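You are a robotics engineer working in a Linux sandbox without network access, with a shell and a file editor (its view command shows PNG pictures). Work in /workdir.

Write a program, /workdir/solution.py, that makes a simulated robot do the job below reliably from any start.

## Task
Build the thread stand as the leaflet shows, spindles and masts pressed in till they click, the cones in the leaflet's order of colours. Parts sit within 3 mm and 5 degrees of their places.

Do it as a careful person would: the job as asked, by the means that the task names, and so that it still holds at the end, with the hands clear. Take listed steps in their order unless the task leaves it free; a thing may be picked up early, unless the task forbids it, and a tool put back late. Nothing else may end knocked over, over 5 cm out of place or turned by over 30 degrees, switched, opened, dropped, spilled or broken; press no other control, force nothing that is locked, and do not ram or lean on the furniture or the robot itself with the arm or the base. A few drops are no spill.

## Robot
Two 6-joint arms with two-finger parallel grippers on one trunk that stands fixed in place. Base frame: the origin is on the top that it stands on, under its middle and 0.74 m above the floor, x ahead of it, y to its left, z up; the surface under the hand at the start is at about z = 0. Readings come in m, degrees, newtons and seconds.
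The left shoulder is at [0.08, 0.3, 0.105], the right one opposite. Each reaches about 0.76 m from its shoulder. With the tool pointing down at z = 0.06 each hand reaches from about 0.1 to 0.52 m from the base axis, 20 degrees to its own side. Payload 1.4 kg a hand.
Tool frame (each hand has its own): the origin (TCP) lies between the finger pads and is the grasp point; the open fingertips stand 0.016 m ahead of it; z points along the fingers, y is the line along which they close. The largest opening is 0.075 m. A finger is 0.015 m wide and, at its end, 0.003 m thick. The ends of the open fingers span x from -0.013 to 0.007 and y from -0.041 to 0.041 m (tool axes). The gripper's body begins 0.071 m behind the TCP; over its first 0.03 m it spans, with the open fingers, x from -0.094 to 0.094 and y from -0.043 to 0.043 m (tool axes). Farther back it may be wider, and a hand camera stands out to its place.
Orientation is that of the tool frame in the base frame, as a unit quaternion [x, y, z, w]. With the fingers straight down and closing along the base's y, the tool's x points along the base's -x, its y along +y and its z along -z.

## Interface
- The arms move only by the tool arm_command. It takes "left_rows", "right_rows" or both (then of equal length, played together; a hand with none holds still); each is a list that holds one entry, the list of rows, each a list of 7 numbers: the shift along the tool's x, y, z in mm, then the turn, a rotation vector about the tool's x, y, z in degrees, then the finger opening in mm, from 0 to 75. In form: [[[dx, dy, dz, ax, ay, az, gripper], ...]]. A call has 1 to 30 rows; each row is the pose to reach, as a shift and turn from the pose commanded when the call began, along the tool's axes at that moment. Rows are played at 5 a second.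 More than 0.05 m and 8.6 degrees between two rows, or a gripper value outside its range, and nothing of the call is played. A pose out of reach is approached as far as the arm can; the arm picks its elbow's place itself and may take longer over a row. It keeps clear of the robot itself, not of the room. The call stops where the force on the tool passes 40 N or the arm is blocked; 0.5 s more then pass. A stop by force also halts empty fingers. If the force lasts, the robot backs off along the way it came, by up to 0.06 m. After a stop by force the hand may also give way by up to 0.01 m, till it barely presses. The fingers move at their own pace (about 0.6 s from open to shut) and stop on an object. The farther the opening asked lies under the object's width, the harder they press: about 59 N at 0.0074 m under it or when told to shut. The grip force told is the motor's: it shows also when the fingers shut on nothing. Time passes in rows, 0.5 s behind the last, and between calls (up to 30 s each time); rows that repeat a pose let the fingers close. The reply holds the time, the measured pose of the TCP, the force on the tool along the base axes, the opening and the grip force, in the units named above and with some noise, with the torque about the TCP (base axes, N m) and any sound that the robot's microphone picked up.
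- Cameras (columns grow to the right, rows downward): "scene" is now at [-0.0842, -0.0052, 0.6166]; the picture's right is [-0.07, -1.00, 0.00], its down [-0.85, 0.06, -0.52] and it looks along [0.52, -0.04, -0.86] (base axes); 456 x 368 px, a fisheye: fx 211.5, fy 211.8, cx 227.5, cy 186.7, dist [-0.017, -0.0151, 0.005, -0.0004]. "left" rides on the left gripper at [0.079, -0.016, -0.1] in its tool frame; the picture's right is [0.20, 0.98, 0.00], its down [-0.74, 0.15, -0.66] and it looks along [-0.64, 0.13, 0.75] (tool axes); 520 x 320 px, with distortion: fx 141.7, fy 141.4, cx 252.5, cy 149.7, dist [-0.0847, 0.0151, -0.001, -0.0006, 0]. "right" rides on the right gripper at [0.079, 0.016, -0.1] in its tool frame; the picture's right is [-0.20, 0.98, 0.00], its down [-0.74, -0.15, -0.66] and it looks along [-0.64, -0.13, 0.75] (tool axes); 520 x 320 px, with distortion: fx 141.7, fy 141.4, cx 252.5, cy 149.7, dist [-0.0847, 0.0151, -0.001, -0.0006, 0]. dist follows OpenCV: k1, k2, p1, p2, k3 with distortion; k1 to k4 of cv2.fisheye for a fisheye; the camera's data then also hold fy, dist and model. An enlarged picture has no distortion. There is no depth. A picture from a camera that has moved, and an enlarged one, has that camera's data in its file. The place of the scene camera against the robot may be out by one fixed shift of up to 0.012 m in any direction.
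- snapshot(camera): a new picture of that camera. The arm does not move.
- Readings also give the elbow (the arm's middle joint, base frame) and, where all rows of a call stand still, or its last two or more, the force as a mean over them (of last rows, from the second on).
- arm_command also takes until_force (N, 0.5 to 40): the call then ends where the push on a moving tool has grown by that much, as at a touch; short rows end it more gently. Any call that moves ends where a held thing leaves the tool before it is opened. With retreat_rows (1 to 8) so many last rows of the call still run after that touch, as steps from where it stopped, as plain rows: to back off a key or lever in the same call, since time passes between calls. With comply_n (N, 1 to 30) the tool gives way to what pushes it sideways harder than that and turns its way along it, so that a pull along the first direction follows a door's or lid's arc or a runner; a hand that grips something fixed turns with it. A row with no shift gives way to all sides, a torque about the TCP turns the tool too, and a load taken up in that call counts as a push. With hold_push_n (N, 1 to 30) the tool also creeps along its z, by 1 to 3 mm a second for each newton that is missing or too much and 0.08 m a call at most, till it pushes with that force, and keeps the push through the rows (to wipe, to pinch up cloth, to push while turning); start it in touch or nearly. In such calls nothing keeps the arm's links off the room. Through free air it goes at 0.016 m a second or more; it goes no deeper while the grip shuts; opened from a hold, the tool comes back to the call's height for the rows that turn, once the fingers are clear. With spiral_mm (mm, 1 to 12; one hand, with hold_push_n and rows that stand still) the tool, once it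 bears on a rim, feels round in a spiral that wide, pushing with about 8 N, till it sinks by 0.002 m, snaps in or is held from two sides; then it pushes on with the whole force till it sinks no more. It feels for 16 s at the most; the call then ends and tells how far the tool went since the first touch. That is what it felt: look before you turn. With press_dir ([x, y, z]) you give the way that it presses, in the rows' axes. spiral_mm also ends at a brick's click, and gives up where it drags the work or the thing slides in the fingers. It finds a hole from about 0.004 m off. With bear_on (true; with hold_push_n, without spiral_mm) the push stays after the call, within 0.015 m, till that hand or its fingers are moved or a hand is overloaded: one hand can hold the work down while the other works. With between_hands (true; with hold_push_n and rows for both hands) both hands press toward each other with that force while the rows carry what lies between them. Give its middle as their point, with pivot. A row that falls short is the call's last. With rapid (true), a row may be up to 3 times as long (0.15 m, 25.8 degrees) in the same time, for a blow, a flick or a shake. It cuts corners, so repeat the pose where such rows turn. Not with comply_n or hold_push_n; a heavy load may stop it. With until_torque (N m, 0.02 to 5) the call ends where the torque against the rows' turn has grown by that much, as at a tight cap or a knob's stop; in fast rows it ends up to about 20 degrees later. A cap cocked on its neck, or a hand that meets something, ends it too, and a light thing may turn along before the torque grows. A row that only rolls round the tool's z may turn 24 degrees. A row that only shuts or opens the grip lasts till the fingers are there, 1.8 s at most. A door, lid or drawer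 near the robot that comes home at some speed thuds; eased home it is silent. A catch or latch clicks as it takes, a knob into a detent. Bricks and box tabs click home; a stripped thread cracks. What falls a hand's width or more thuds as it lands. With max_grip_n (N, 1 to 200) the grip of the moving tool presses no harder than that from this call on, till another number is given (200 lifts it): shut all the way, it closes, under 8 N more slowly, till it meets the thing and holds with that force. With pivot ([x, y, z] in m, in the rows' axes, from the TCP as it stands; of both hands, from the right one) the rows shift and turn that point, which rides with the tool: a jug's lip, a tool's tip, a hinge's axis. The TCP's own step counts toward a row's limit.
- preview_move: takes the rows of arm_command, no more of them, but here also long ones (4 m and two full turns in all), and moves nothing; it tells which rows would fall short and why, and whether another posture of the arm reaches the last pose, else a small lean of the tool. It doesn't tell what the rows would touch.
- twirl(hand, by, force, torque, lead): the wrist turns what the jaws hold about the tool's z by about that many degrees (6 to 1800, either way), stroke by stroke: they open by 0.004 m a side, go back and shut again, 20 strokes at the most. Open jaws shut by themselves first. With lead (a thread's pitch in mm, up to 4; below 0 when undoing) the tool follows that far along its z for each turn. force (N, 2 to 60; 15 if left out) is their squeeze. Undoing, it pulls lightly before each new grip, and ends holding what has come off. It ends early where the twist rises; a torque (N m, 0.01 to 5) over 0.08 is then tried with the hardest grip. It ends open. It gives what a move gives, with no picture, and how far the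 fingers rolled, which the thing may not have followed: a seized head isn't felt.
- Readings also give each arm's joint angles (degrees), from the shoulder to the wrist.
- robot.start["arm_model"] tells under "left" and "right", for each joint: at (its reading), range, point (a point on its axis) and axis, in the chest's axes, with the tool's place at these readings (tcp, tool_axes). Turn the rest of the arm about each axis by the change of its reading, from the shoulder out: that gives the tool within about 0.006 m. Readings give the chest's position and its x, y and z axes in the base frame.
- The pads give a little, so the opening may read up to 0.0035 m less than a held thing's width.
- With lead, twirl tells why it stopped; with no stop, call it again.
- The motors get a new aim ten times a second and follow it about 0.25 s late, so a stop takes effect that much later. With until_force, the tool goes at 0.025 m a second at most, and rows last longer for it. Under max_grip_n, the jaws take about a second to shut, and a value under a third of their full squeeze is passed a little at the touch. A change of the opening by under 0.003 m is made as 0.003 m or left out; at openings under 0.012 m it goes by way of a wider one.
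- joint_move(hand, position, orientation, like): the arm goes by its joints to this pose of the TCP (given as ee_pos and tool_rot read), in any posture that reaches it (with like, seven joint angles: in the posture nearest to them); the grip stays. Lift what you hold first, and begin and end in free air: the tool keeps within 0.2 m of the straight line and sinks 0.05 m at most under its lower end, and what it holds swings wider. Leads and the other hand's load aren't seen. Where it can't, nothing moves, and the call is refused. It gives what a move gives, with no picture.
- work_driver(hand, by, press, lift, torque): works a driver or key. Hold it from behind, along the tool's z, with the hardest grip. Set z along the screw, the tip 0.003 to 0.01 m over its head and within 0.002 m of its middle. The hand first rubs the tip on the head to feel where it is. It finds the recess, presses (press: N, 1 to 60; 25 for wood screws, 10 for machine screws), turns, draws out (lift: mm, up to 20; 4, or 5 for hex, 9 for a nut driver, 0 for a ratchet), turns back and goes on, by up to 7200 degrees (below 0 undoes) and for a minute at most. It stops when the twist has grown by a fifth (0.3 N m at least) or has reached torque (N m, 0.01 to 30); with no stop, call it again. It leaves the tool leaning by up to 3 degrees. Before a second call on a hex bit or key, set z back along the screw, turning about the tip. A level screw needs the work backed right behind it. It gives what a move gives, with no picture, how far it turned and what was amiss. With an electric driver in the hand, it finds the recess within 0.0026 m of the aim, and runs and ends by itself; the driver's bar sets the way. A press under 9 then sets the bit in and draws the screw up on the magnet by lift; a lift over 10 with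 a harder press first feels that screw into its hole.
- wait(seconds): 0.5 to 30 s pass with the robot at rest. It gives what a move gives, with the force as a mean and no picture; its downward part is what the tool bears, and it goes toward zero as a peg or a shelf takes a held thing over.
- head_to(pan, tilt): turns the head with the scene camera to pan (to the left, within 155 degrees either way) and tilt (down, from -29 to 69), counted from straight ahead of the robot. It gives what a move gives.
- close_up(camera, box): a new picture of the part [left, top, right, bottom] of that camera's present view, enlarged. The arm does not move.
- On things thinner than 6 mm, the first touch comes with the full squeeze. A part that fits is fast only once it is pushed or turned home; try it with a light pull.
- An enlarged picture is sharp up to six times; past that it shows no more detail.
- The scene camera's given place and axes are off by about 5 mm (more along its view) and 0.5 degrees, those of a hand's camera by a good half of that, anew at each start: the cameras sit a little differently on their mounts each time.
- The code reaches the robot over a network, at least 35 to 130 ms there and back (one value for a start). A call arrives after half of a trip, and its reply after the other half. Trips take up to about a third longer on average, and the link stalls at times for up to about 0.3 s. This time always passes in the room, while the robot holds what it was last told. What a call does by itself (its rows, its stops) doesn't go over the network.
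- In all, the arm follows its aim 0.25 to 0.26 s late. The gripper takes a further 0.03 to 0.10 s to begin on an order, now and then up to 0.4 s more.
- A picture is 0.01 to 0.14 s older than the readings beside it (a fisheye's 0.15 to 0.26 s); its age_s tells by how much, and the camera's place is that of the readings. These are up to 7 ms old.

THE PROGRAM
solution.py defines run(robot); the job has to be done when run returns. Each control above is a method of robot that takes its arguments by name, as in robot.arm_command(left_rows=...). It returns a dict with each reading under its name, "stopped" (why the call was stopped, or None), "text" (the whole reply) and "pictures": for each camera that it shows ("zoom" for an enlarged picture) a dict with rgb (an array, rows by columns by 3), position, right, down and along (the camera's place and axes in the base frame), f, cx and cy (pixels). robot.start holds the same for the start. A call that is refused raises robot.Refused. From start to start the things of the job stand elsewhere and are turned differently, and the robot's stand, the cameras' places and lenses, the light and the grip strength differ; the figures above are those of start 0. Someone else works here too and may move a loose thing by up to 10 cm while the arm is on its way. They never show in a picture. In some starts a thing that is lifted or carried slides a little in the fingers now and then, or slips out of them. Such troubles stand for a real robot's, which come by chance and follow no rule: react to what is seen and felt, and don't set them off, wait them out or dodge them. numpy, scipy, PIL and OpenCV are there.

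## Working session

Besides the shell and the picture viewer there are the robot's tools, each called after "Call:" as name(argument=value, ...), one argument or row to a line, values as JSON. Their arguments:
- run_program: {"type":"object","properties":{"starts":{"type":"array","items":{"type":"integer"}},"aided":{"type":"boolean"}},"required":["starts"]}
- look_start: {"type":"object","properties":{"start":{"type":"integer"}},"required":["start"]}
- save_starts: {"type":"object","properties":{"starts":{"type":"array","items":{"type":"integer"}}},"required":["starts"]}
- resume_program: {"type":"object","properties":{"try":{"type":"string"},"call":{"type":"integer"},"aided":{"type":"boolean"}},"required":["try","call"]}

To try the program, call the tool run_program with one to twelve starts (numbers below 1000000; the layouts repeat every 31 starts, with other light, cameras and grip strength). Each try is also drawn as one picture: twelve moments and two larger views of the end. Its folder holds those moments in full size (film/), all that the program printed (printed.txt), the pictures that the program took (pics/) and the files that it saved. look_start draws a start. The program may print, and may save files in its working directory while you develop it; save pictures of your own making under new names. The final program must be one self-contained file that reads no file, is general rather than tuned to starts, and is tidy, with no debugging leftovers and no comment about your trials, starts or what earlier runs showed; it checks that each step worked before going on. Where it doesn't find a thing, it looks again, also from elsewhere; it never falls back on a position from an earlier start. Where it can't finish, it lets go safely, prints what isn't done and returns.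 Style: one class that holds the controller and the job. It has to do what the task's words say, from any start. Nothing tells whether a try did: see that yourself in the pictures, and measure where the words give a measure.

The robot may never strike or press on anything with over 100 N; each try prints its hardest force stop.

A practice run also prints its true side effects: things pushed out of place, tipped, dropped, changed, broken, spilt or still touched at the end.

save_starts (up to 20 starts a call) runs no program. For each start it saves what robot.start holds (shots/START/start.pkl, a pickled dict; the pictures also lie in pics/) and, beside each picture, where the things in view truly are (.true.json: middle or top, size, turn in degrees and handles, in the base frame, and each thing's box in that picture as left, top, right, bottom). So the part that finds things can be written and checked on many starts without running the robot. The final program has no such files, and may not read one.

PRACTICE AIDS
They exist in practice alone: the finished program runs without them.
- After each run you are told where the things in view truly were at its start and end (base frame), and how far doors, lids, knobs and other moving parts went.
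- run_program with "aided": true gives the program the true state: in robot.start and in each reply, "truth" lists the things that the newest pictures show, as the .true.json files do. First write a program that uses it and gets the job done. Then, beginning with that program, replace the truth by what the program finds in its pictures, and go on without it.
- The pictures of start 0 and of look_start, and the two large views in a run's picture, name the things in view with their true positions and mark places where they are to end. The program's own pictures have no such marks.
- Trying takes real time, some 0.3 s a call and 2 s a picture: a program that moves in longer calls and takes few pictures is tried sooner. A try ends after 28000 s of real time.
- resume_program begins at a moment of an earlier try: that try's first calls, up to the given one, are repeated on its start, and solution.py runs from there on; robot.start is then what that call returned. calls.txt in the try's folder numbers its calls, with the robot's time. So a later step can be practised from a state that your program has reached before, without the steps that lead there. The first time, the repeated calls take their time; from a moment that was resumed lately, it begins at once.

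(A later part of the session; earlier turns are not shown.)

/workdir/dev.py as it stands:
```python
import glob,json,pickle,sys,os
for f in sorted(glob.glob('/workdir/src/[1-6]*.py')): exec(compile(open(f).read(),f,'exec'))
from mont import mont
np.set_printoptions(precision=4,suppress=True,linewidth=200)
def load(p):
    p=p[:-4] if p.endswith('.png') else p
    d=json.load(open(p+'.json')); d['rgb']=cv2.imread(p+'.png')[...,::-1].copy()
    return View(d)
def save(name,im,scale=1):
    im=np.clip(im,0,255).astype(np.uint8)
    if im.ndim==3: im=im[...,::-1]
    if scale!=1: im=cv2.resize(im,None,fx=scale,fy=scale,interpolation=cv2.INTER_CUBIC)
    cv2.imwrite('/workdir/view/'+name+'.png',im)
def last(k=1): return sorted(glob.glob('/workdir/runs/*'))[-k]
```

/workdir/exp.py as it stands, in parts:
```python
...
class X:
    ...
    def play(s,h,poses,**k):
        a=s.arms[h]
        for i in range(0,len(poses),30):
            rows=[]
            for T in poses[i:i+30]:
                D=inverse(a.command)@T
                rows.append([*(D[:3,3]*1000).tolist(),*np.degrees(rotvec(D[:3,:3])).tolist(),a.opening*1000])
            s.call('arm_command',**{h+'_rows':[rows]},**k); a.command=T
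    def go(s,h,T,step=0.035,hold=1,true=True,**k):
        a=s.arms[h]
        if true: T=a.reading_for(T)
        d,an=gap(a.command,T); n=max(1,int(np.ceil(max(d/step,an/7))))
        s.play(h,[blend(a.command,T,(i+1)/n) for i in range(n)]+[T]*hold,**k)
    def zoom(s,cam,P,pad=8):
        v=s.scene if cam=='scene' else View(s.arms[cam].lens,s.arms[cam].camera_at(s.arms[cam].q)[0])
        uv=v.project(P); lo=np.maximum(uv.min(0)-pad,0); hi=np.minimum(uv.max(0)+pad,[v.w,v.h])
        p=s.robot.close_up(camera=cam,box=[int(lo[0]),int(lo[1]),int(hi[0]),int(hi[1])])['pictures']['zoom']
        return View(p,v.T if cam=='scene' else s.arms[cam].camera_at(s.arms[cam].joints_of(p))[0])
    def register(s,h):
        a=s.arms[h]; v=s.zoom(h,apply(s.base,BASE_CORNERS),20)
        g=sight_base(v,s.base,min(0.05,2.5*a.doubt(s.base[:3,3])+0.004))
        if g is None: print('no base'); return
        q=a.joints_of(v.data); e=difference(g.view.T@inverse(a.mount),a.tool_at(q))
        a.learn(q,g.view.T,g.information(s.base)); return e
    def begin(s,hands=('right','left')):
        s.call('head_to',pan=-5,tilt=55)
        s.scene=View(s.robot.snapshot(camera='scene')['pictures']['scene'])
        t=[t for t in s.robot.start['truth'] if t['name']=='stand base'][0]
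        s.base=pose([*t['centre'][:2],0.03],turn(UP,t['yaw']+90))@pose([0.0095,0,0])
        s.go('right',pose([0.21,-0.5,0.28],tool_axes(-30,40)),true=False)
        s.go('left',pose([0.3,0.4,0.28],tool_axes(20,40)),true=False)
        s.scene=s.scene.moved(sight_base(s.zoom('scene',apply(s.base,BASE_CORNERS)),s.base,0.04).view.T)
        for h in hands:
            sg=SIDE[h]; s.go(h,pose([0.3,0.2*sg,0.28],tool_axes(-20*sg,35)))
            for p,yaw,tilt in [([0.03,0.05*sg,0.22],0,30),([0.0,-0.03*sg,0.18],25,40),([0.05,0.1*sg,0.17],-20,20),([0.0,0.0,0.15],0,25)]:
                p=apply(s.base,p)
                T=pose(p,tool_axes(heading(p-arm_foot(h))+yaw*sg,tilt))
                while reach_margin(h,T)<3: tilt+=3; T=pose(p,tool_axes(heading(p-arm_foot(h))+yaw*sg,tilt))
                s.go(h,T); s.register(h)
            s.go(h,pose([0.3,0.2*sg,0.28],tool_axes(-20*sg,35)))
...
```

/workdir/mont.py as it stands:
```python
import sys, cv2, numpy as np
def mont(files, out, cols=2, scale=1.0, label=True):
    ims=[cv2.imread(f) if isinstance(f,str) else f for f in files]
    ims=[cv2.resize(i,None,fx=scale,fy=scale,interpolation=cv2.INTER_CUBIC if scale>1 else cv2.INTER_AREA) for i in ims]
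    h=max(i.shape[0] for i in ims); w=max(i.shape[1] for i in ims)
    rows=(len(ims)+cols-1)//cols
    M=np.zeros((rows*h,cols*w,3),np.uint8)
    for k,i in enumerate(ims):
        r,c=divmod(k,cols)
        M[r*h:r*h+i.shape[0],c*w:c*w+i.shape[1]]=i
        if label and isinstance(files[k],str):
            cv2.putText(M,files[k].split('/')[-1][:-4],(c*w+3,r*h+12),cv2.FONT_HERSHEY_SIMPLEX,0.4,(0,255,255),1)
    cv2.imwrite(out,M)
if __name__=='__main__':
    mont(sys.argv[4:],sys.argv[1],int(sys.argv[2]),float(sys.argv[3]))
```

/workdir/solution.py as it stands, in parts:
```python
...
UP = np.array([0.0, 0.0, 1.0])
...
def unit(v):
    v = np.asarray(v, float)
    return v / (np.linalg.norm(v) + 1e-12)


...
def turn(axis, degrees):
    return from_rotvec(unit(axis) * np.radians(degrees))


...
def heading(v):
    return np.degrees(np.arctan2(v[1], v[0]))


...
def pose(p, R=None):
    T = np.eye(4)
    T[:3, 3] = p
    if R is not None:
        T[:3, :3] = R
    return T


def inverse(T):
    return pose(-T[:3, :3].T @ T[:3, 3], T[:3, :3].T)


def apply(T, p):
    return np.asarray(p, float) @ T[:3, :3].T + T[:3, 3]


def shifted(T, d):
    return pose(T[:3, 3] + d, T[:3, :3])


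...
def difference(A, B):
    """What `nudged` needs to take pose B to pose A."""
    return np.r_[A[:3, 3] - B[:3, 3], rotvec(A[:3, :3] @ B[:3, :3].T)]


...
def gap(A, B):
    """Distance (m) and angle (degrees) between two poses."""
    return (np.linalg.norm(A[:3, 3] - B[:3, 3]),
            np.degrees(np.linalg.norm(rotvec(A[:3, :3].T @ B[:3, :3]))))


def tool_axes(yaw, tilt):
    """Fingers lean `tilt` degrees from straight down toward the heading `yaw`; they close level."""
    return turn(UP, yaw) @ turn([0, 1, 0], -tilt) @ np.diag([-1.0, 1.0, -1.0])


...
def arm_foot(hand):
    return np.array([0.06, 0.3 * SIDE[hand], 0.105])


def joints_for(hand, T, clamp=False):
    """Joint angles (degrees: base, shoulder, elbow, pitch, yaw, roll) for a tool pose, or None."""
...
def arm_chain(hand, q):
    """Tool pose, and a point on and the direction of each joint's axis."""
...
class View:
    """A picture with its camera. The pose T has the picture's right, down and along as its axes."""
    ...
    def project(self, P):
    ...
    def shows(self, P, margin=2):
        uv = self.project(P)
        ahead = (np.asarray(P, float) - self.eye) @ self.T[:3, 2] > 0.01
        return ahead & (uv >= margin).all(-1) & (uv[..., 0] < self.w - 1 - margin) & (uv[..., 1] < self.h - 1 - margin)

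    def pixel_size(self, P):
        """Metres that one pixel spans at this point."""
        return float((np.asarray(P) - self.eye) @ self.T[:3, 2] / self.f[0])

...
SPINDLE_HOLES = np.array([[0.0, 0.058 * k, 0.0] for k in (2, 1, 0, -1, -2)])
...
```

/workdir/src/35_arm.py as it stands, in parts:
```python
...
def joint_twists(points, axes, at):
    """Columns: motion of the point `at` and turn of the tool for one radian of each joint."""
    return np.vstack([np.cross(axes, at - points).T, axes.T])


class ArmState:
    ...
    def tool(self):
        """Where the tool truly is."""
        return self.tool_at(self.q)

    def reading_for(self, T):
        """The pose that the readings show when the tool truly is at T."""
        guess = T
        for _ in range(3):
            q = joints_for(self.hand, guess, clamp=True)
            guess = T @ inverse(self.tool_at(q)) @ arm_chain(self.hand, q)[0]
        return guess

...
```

View /workdir/view/a.png

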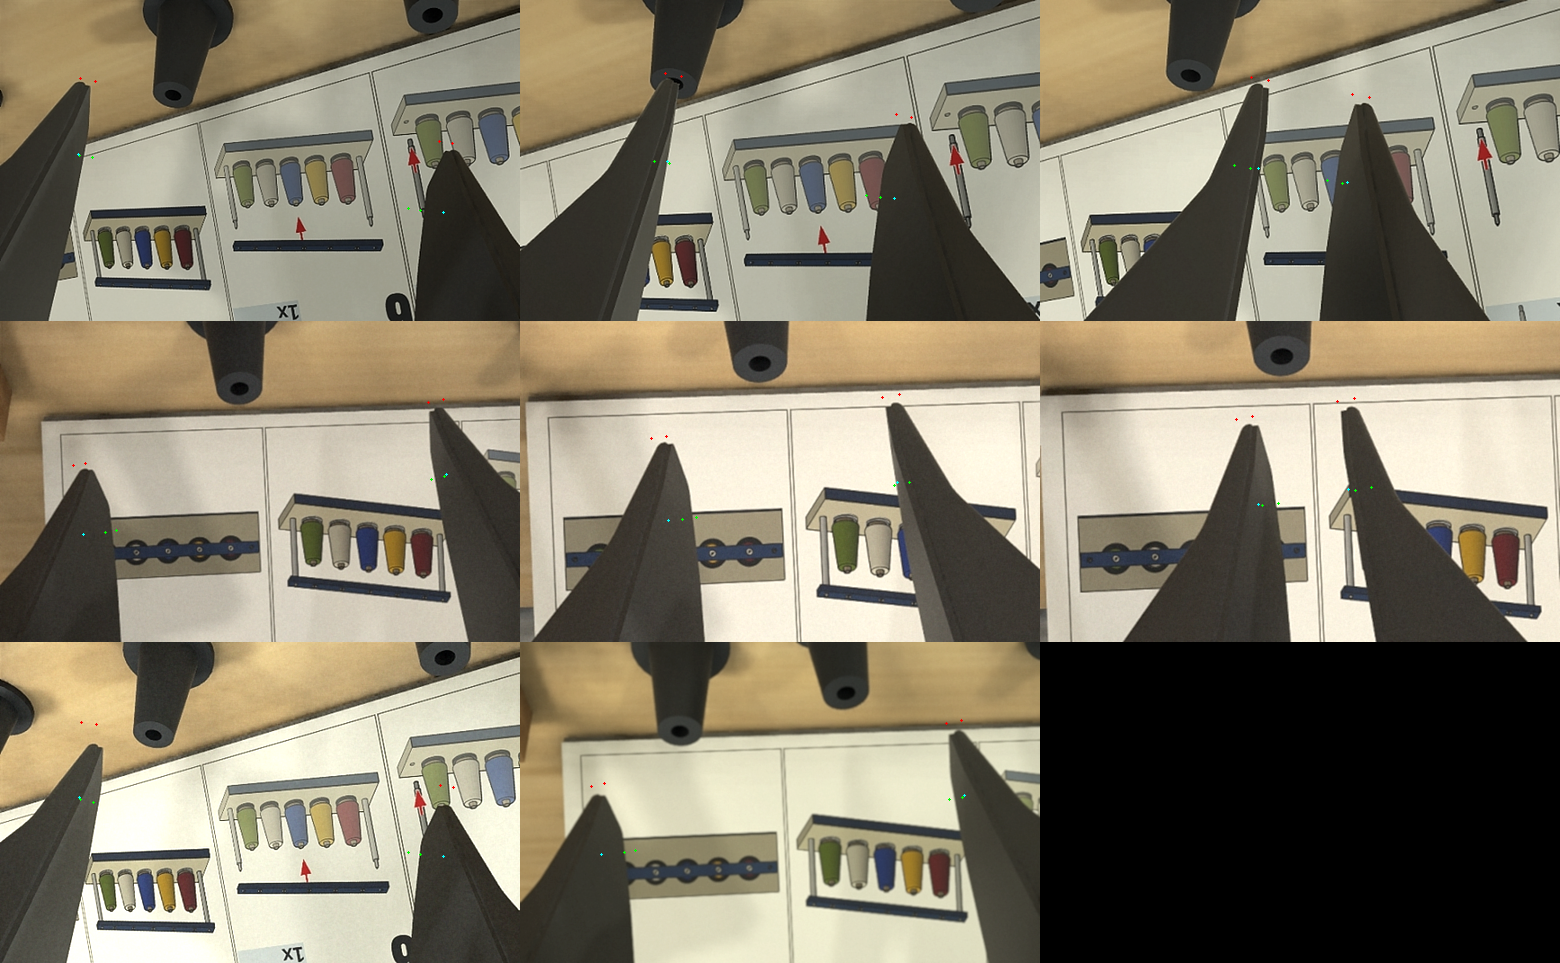

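View /workdir/view/b.png

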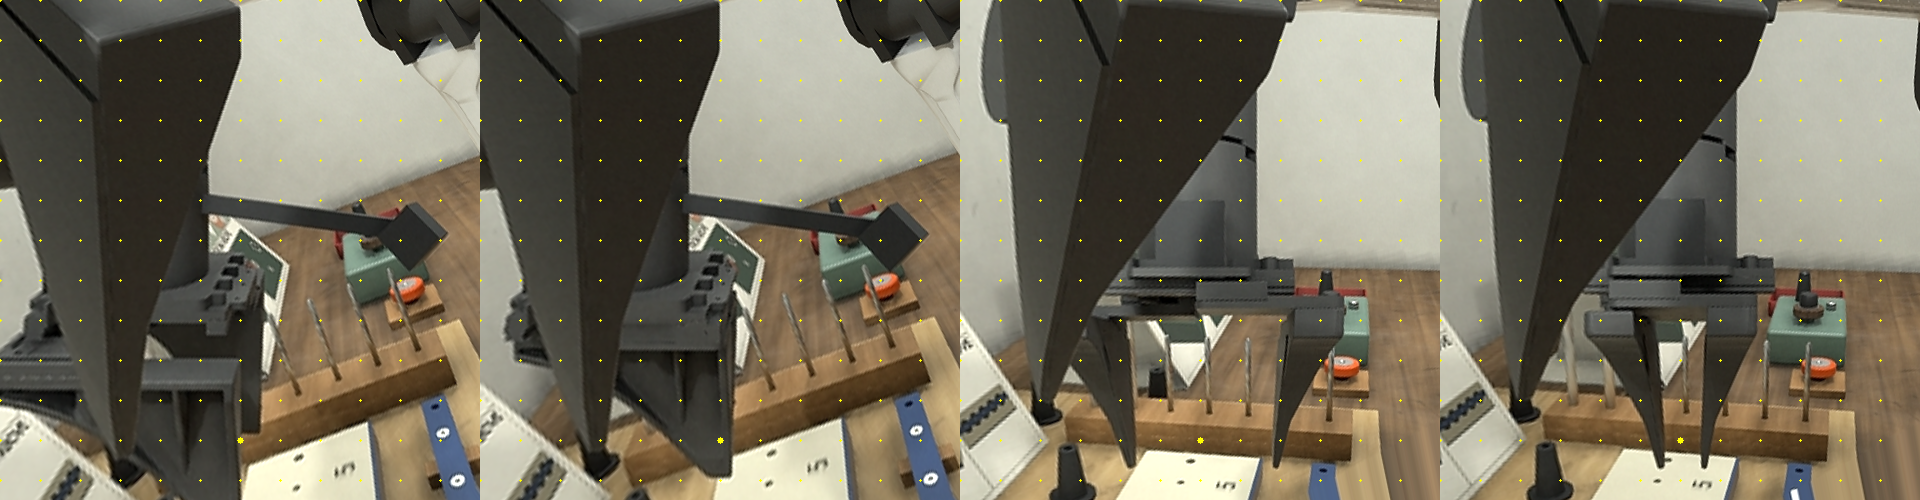

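```bash
cd /workdir
cat >> src/35_arm.py <<'EOF'


FINGERTIP = np.array([0.005, 0.0012, 0.016])


def fingertips(width):
    return FINGERTIP * [[1, -1, 1], [1, 1, 1]] + [[0, -width / 2, 0], [0, width / 2, 0]]


def mount_from_fingertips(view, width):
    """The camera's pose in the tool frame, from the two dark fingertips before a light ground."""
    grey = cv2.GaussianBlur(view.rgb.astype(np.float32).mean(-1), (0, 0), 1.0)
    tips, seen = fingertips(width), []
    for tip in tips:
        pixel = view.pixel_size(tip)
        at, behind = view.project(np.array([tip, tip - [0, 0, 0.012]]))
        if not view.shows(np.array([tip]))[0]:
            return None
        rows, cols = np.indices(grey.shape)
        near = np.hypot(cols - at[0], rows - at[1]) < 0.014 / pixel
        finger, ground = np.percentile(grey[near], [2, 70])
        if finger > 0.65 * ground:
            return None
        labels, _ = ndimage.label(near & (grey < (finger + ground) / 2))
        points = np.argwhere(labels == np.bincount(labels[labels > 0]).argmax())[:, ::-1]
        ahead = points @ unit(at - behind)
        seen.append(points[ahead > ahead.max() - 0.0006 / pixel].mean(0))
    fit = least_squares(lambda d: (view.project(tips - d) - seen).ravel(), np.zeros(3), x_scale=0.001)
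    if np.linalg.norm(fit.x) > 0.012 or abs(fit.fun).max() * pixel > 0.001:
        return None
    return shifted(view.T, fit.x)
EOF
python3 - <<'EOF'
s=open('/workdir/exp.py').read()
s=s.replace('''        s.go('right',pose([0.21,-0.5,0.28],tool_axes(-30,40)),true=False)
        s.go('left',pose([0.3,0.4,0.28],tool_axes(20,40)),true=False)
''','''        s.go('right',pose([0.28,-0.5,0.38],tool_axes(-35,70)),true=False)
        s.go('left',pose([0.3,0.45,0.38],tool_axes(30,70)),true=False)
        for h,a in s.arms.items():
            v=s.zoom(h,apply(a.tool,fingertips(a.width)),16); m=mount_from_fingertips(View(v.data,a.given_mount),a.width)
            print('mount',h,None if m is None else (m-a.given_mount)[:3,3]*1000)
            if m is not None: a.mount=m
''').replace('''            s.go(h,pose([0.3,0.2*sg,0.28],tool_axes(-20*sg,35)))
    def lagq''','''            s.go(h,pose([0.3,0.2*sg,0.28],tool_axes(-20*sg,35)))
            if len(hands)>1: s.go(h,pose([0.28,0.45*sg,0.33],tool_axes(30*sg,50)))
    def lagq''')
s+='''    def servo(s,h,T,point,tol=0.0006,ztol=0.002,n=8,verbose=False):
        a=s.arms[h]; boost=np.zeros(6); last=np.zeros(6); LK=np.array([0.2,0.5,0.5,0.35,0.4,0.4]); o=[]
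        for i in range(n+1):
            now=a.tool; err=apply(T,point)-apply(now,point); ang=gap(T,now)[1]
            o.append('%.1f/%.1f'%(np.linalg.norm(err[:2])*1000,err[2]*1000))
            if (np.linalg.norm(err[:2])<tol and abs(err[2])<ztol and ang<0.9) or i==n: break
            _,P,A=arm_chain(h,a.q); J=joint_twists(P,A,apply(now,point))*np.pi/180
            W=1/np.array([tol/2,tol/2,ztol/2,0.006,0.006,0.008]); d=np.r_[err,difference(T,now)[3:]]*W; J=J*W[:,None]
            best=None
            for m in range(1,64):
                use=np.array([(m>>j)&1 for j in range(6)],bool); e=np.zeros(6); e[use]=np.linalg.lstsq(J[:,use],d,rcond=None)[0]
                c=((J@e-d)**2).sum()+(J[:,use]**2).sum()*0.1**2
                if best is None or c<best[0]: best=(c,e)
            e=best[1]; sg=np.sign(e)
            boost=np.where(sg==last,boost,0)
            qc=joints_for(h,a.command,True); qc=np.where(sg!=0,a.q+e+sg*(LK+boost),a.q+np.clip(qc-a.q,-0.7*LK,0.7*LK))
            q0=a.q; s.play(h,[arm_chain(h,qc)[0]])
            boost=np.where((a.q-q0)*sg<0.5*abs(e),boost+0.12,boost); last=sg
        if verbose: print('servo',' '.join(o))
        return err
    def push(s,h,q,point,F):
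        a=s.arms[h]; T,P,A=arm_chain(h,q); J=joint_twists(P,A,apply(T,point))
        return arm_chain(h,q+np.degrees(J[:3].T@F/np.array([80,80,80,10,10,10])))[0]
'''
open('/workdir/exp.py','w').write(s)
EOF
cat > main.py <<'EOF'
def run(robot):
    x=X(robot); x.begin(('right',)); pics={}; h='right'; a=x.arms[h]
    def keep(k,v): pics[k]=(v.data,v.T,a.tool,a.mount)
    for i,(tilt,hole) in enumerate([(20,0),(25,2),(40,4)]):
        foot=apply(x.base,[-0.1235+0.042*i,-0.25,-0.01]); top=foot+[0,0,0.101]
        keep((i,'rack'),x.zoom('scene',np.array([foot,top]),6))
        G=pose(top-[0,0,0.02],tool_axes(10,tilt)); a.opening=0.025
        x.go(h,shifted(G,[-0.04,0.02,0.1]));x.go(h,shifted(G,[0,0,0.05])); x.register(h); keep((i,'pre'),x.zoom(h,np.array([foot,top]),20))
        x.go(h,G); x.register(h); x.servo(h,G,np.zeros(3),0.001,verbose=True); keep((i,'at'),x.zoom(h,np.array([foot,top]),20))
        a.opening=0; x.play(h,[a.command]); print('width',a.width,x.r['right_grip_force'])
        held=inverse(a.tool)@pose(foot); tip=held[:3,3]; tip[1]=0
        x.go(h,shifted(G,[0,0,0.06]),step=0.015)
        H=apply(x.base,SPINDLE_HOLES[hole]); yaw=heading(H-arm_foot(h))
        def goal(z): return pose(H+[0,0,z],turn(UP,yaw-10))@inverse(held)
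        x.go(h,goal(0.05)); x.go(h,goal(0.012)); x.register(h)
        keep((i,'hand'),x.zoom(h,np.array([H,a.tool[:3,3]]),12)); keep((i,'scene'),x.zoom('scene',np.array([H,a.tool[:3,3]]),6))
        x.go(h,goal(0.003)); x.servo(h,goal(0.003),tip,verbose=True)
        keep((i,'hand2'),x.zoom(h,np.array([H,H+[0,0,0.01]]),16)); keep((i,'scene2'),x.zoom('scene',np.array([H,a.tool[:3,3]]),6))
        def rep(t): print(t,'tip',(apply(a.tool,tip)-H)*1000,'rot',np.degrees(difference(a.tool,goal(0))[3:]),'lag',x.lagq(h),'F',a.force,a.width)
        for k in range(5):
            x.go(h,shifted(a.command,[0,0,-0.006]),true=False,hold=1); rep('down')
            if a.force[2]>4: break
        for F in [8,14,20,26,32,38]:
            z=(apply(a.tool,tip)-H)[2]
            x.play(h,[x.push(h,joints_for(h,a.reading_for(goal(z))),tip,np.array([0,0,-F]))]*2); rep('F%d'%F)
            if 'click' in x.r['text'] or x.r['stopped']: break
        z=(apply(a.tool,tip)-H)[2]
        x.go(h,goal(z),step=0.01); rep('relax')
        a.opening=0.025; x.play(h,[a.command]); x.go(h,shifted(a.tool,[0,0,0.06])); x.go(h,pose([0.25,-0.3,0.25],tool_axes(0,40)))
        keep((i,'done'),x.zoom('scene',np.array([H,H+[0,0,0.1]]),6)); print([t for t in x.robot.snapshot(camera='right')['truth'] if t['name']=='spindle' and t['centre'][1]>-0.3])
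    pickle.dump((pics,x.base),open('log.pkl','wb'))
EOF
cat src/[1-3]*.py exp.py main.py > solution.py
```

```text
(no output)
```

Call:
run_program(
  starts=[10],
  aided=true,
)

```text
start 10: the program crashed; ended at 142 s after 149 calls; force stops 1, the hardest at 47 N; side effects: stand spindle2 is still touched; picture: runs/007_start10/film.png
truly, at the start (base frame, m): stand base middle [0.358, -0.1, 0.018], turned -90.0 degrees; cone holder middle [0.48, 0.046, 0.031], turned 0.0 degrees; machine cone middle [0.128, 0.161, 0.019], turned 90.0 degrees; cone holder middle [0.47, -0.216, 0.031], turned 34.0 degrees; machine cone middle [0.423, 0.222, 0.054], turned -117.0 degrees; cone holder middle [0.478, -0.066, 0.031], turned -17.0 degrees; machine cone middle [0.226, 0.132, 0.054], turned 166.0 degrees; cone holder middle [0.445, -0.416, 0.031], turned 179.0 degrees; machine cone middle [0.335, 0.135, 0.054], turned 150.0 degrees; cone holder middle [0.57, -0.373, 0.031], turned 95.0 degrees; machine cone middle [0.501, 0.166, 0.054], turned -113.0 degrees; guide bar middle [0.245, -0.1, 0.024], turned -90.0 degrees; spindle middle [0.244, -0.35, 0.071], turned 0.0 degrees; spindle middle [0.286, -0.35, 0.071], turned 0.0 degrees; spindle middle [0.328, -0.35, 0.071], turned 0.0 degrees; spindle middle [0.37, -0.35, 0.071], turned 0.0 degrees
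truly, at the end (base frame, m): stand base middle [0.355, -0.101, 0.018], turned -89.0 degrees; cone holder middle [0.48, 0.046, 0.031], turned 0.0 degrees; machine cone middle [0.128, 0.161, 0.019], turned 90.0 degrees; cone holder middle [0.47, -0.216, 0.031], turned 34.0 degrees; machine cone middle [0.423, 0.222, 0.054], turned -117.0 degrees; cone holder middle [0.478, -0.066, 0.031], turned -17.0 degrees; machine cone middle [0.226, 0.132, 0.054], turned 166.0 degrees; cone holder middle [0.445, -0.416, 0.031], turned 179.0 degrees; machine cone middle [0.335, 0.135, 0.054], turned 150.0 degrees; cone holder middle [0.57, -0.373, 0.031], turned 95.0 degrees; machine cone middle [0.501, 0.166, 0.054], turned -113.0 degrees; guide bar middle [0.245, -0.1, 0.024], turned -90.0 degrees; spindle middle [0.361, 0.016, 0.076], turned 32.0 degrees; spindle middle [0.336, -0.155, 0.033], turned -31.0 degrees; spindle middle [0.375, -0.225, 0.08], turned 4.0 degrees; spindle middle [0.37, -0.352, 0.071], turned 1.0 degrees
 2, the hardest at 47 N'] None
    ['stops so far: 2, the hardest at 47 N'] None
    ['stops so far: 2, the hardest at 47 N'] None
    ['stops so far: 2, the hardest at 47 N'] None
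    ['stops so far: 2, the hardest at 47 N'] None
    ['stops so far: 2, the hardest at 47 N'] None
    ['stops so far: 2, the hardest at 47 N'] None
    ['stops so far: 2, the hardest at 47 N'] None
    ['stops so far: 2, the hardest at 47 N'] None
    ['stops so far: 2, the hardest at 47 N'] None
    ['stops so far: 2, the hardest at 47 N'] None
    ['stops so far: 2, the hardest at 47 N'] None
servo 7.2/-14.7 7.5/-12.5 6.5/-12.3 6.7/-11.0 6.7/-10.5 6.6/-10.5 5.8/-11.5 5.7/-11.5 5.8/-11.5
    ['stops so far: 2, the hardest at 47 N'] None
down tip [-0.67 -4.83 13.48] rot [ 3.79 -4.11 -0.54] lag [ 5.88  7.42 -4.16  2.46 -6.56  0.15] F [ 0.2 -0.4  0.6] 0.0049
    ['stops so far: 2, the hardest at 47 N'] None
down tip [-1.03 -4.39  6.82] rot [ 3.8  -3.84 -0.42] lag [ 5.85  7.25 -4.08  2.3  -6.7   0.2 ] F [ 0.2 -0.9  0.8] 0.0049
    ['stops so far: 2, the hardest at 47 N'] None
down tip [-0.38 -4.    0.62] rot [ 3.8  -3.84 -0.42] lag [ 5.76  7.15 -4.1   2.43 -6.62  0.14] F [-0.8 -1.7  0.2] 0.0049
    ['stops so far: 2, the hardest at 47 N'] None
down tip [ 5.73 -3.05 -0.27] rot [ 3.91 -5.   -0.38] lag [ 5.65  7.11 -3.69  3.25 -6.56  0.1 ] F [-0.7 -1.9  2.4] 0.0049
    ['stops so far: 2, the hardest at 47 N'] None
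down tip [11.49 -1.08 -0.49] rot [ 4.17 -6.25 -0.31] lag [ 5.38  7.27 -3.35  4.08 -6.46 -0.1 ] F [-0.6 -2.1  4.7] 0.0049
Traceback (most recent call last):
  File "solution.py", line 660, in run
    x.play(h,[x.push(h,joints_for(h,a.reading_for(goal(z))),tip,np.array([0,0,-F]))]*2); rep('F%d'%F)
    ~~~~~~^^^^^^^^^^^^^^^^^^^^^^^^^^^^^^^^^^^^^^^^^^^^^^^^^^^^^^^^^^^^^^^^^^^^^^^^^^^^^
  File "solution.py", line 573, in play
    s.call('arm_command',**{h+'_rows':[rows]},**k); a.command=T
    ~~~~~~^^^^^^^^^^^^^^^^^^^^^^^^^^^^^^^^^^^^^^^^
  File "solution.py", line 561, in call
    r=getattr(s.robot,name)(**k); s.r=r
Refused: row 1 steps farther than a row can; nothing moved
```

```bash
cd /workdir; head -c 4500 runs/007_start10/printed.txt; cat > t10.py <<'EOF'
from dev import *
pics,base=pickle.load(open(last()+'/log.pkl','rb'))
mont([np.ascontiguousarray(v[0]['rgb'][...,::-1]) for k,v in pics.items() if k[0]==int(sys.argv[1])],'view/a.png',4)
EOF
python3 t10.py 0
```

```text
mount left [-3.01  0.47  4.38]
mount right [ 1.3  -0.59 -1.82]
servo 2.0/-1.9 0.9/-0.8
width 0.0049 50.6
servo 3.9/2.7 2.3/3.1 0.9/2.1 0.8/1.5 0.7/-0.2 1.5/0.3 0.3/1.3
down tip [-0.61 -1.01 -4.49] rot [-0.16  0.64  0.45] lag [ 0.11 -0.71  0.47 -0.05  0.26 -0.45] F [2.9 2.1 0.6] 0.0049
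down tip [-0.35 -0.97 -8.02] rot [-0.12  0.54  0.45] lag [ 0.1  -0.65  0.92 -0.47  0.31 -0.45] F [3.3 1.8 1.1] 0.0049
down tip [ -0.84  -0.69 -10.97] rot [0.03 0.48 0.45] lag [ 0.05 -0.42  1.26 -0.88  0.27 -0.5 ] F [2.6 3.1 3.9] 0.0049
down tip [ -0.7   -0.94 -12.69] rot [0.32 0.1  0.49] lag [ 0.05  0.27  1.14 -0.97  0.34 -0.46] F [1.4 2.4 4.5] 0.0049
F8 tip [ -1.56  -1.89 -13.87] rot [0.04 0.3  0.44] lag [ 0.18  2.77  1.04  2.99 -0.75  0.4 ] F [-1.1  0.9  5.8] 0.0049
    ['heard: snap'] None
F14 tip [ -2.83  -3.08 -18.94] rot [-0.56  0.88  0.36] lag [ 0.17  3.9   2.68  4.64 -0.98  0.23] F [ 0.9  0.9 12.5] 0.0049
F20 tip [ -5.91  -4.71 -22.72] rot [-0.87  1.2   0.39] lag [ 0.03  6.04  4.11  6.   -1.2   0.03] F [ 0.2  1.  19.2] 0.0049
F26 tip [ -6.99  -6.14 -26.91] rot [-1.21  1.41  0.44] lag [ 0.    7.69  5.58  7.71 -1.38  0.04] F [-0.3  1.  23.5] 0.0049
F32 tip [ -9.66  -9.15 -34.83] rot [-1.87  2.12  0.4 ] lag [ 0.05  9.17  6.74  9.35 -1.69 -0.04] F [ 1.   2.1 29.4] 0.0049
    ['stops so far: 1, the hardest at 47 N', 'stopped in row 2 (right hand): the force on the tool passed its limit at 47 N (the readings are from after the stop); the commanded pose is now the measured one'] stopped in row 2 (right hand): the force on the tool passed its limit at 47 N (the readings are from after the stop); the commanded pose is now the measured one
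F38 tip [ -8.89  -8.64 -43.67] rot [-2.12  2.07  0.29] lag [-0.05 10.58  8.56 11.22 -1.55 -0.31] F [ 1.  -0.1  4.5] 0.0049
    ['heard: pop', 'stops so far: 2, the hardest at 47 N', 'stopped in row 17 (right hand): the arm was blocked; the commanded pose is now the measured one'] stopped in row 17 (right hand): the arm was blocked; the commanded pose is now the measured one
relax tip [ -7.08  -5.05 -24.46] rot [ 3.33 -2.3   0.07] lag [ 0.43  7.45 -6.86  3.5  -0.78 -0.04] F [ 1.   0.7 -1.1] 0.0049
    ['stops so far: 2, the hardest at 47 N'] None
    ['stops so far: 2, the hardest at 47 N'] None
    ['stops so far: 2, the hardest at 47 N'] None
[{'name': 'spindle', 'centre': [0.361, 0.016, 0.076], 'size': [0.006, 0.006, 0.101], 'yaw': 32.0, 'tilt': 1, 'foot_top_z': [0.026, 0.127]}]
    ['stops so far: 2, the hardest at 47 N'] None
    ['stops so far: 2, the hardest at 47 N'] None
    ['stops so far: 2, the hardest at 47 N'] None
    ['stops so far: 2, the hardest at 47 N'] None
    ['stops so far: 2, the hardest at 47 N'] None
    ['stops so far: 2, the hardest at 47 N'] None
    ['stops so far: 2, the hardest at 47 N'] None
    ['stops so far: 2, the hardest at 47 N'] None
    ['stops so far: 2, the hardest at 47 N'] None
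    ['stops so far: 2, the hardest at 47 N'] None
    ['stops so far: 2, the hardest at 47 N'] None
servo 11.9/1.9 11.9/2.2 11.8/3.2 11.8/3.1 11.6/4.3 11.3/4.7 11.2/4.6 10.6/4.4 10.5/4.4
    ['stops so far: 2, the hardest at 47 N'] None
width 0.0049 50.2
    ['stops so far: 2, the hardest at 47 N'] None
    ['stops so far: 2, the hardest at 47 N'] None
    ['stops so far: 2, the hardest at 47 N'] None
    ['stops so far: 2, the hardest at 47 N'] None
    ['stops so far: 2, the hardest at 47 N'] None
    ['stops so far: 2, the hardest at 47 N'] None
    ['stops so far: 2, the hardest at 47 N'] None
    ['stops so far: 2, the hardest at 47 N'] None
    ['stops so far: 2, the hardest at 47 N'] None
    ['stops so far: 2, the hardest at 47 N'] None
    ['stops so far: 2, the hardest at 47 N'] None
    ['stops so far: 2, the hardest at 47 N'] None
servo 7.3/-27.8 7.3/-27.1 6.8/-26.8 6.1/-25.1 6.2/-24.4 6.1/-24.3 6.1/-22.6 6.2/-21.7 6.2/-21.7
    ['stops so far: 2, the hardest at 47 N'] None
down tip [-0.37 -3.45 21.68] rot [ 3.84 -4.54 -0.37] lag [ 2.47  8.76 -5.08  3.36 -2.73  0.14] F [-0.7 -1.3  1. ] 0.0049
    ['stops so far: 2, the hardest at 47 N'] None
down tip [-0.59 -3.51 16.86] rot [ 3.66 -4.33 -0.38] lag [ 2.41  8.61 -4.57  2.73 -2.64  0.1 ] F [ 0.1 -0.5  0.4] 0.0049
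    ['stops so far: 2, the hardest at 47 N'] None
down tip [ 0.28 -3.27 10.63] rot [ 3.66 -4.32 -0.37] lag [ 2.46  8.49 -4.54  2.8  -2.67  0.15] F [-0.3 -0.7  1.3] 0.0049
    ['stops so far: 2, the hardest at 47 N'] None
down tip [ 0.23 -3.31  4.4 ] rot [ 3.69 -4.42 -0.37] lag [ 2.44  8.71 -4.84  3.   -2.63  0.13] F [Traceback (most recent call last):
  File "/workdir/t10.py", line 2, in <module>
    pics,base=pickle.load(open(last()+'/log.pkl','rb'))
                          ~~~~^^^^^^^^^^^^^^^^^^^^^^^^
FileNotFoundError: [Errno 2] No such file or directory: '/workdir/runs/007_start10/log.pkl'
```

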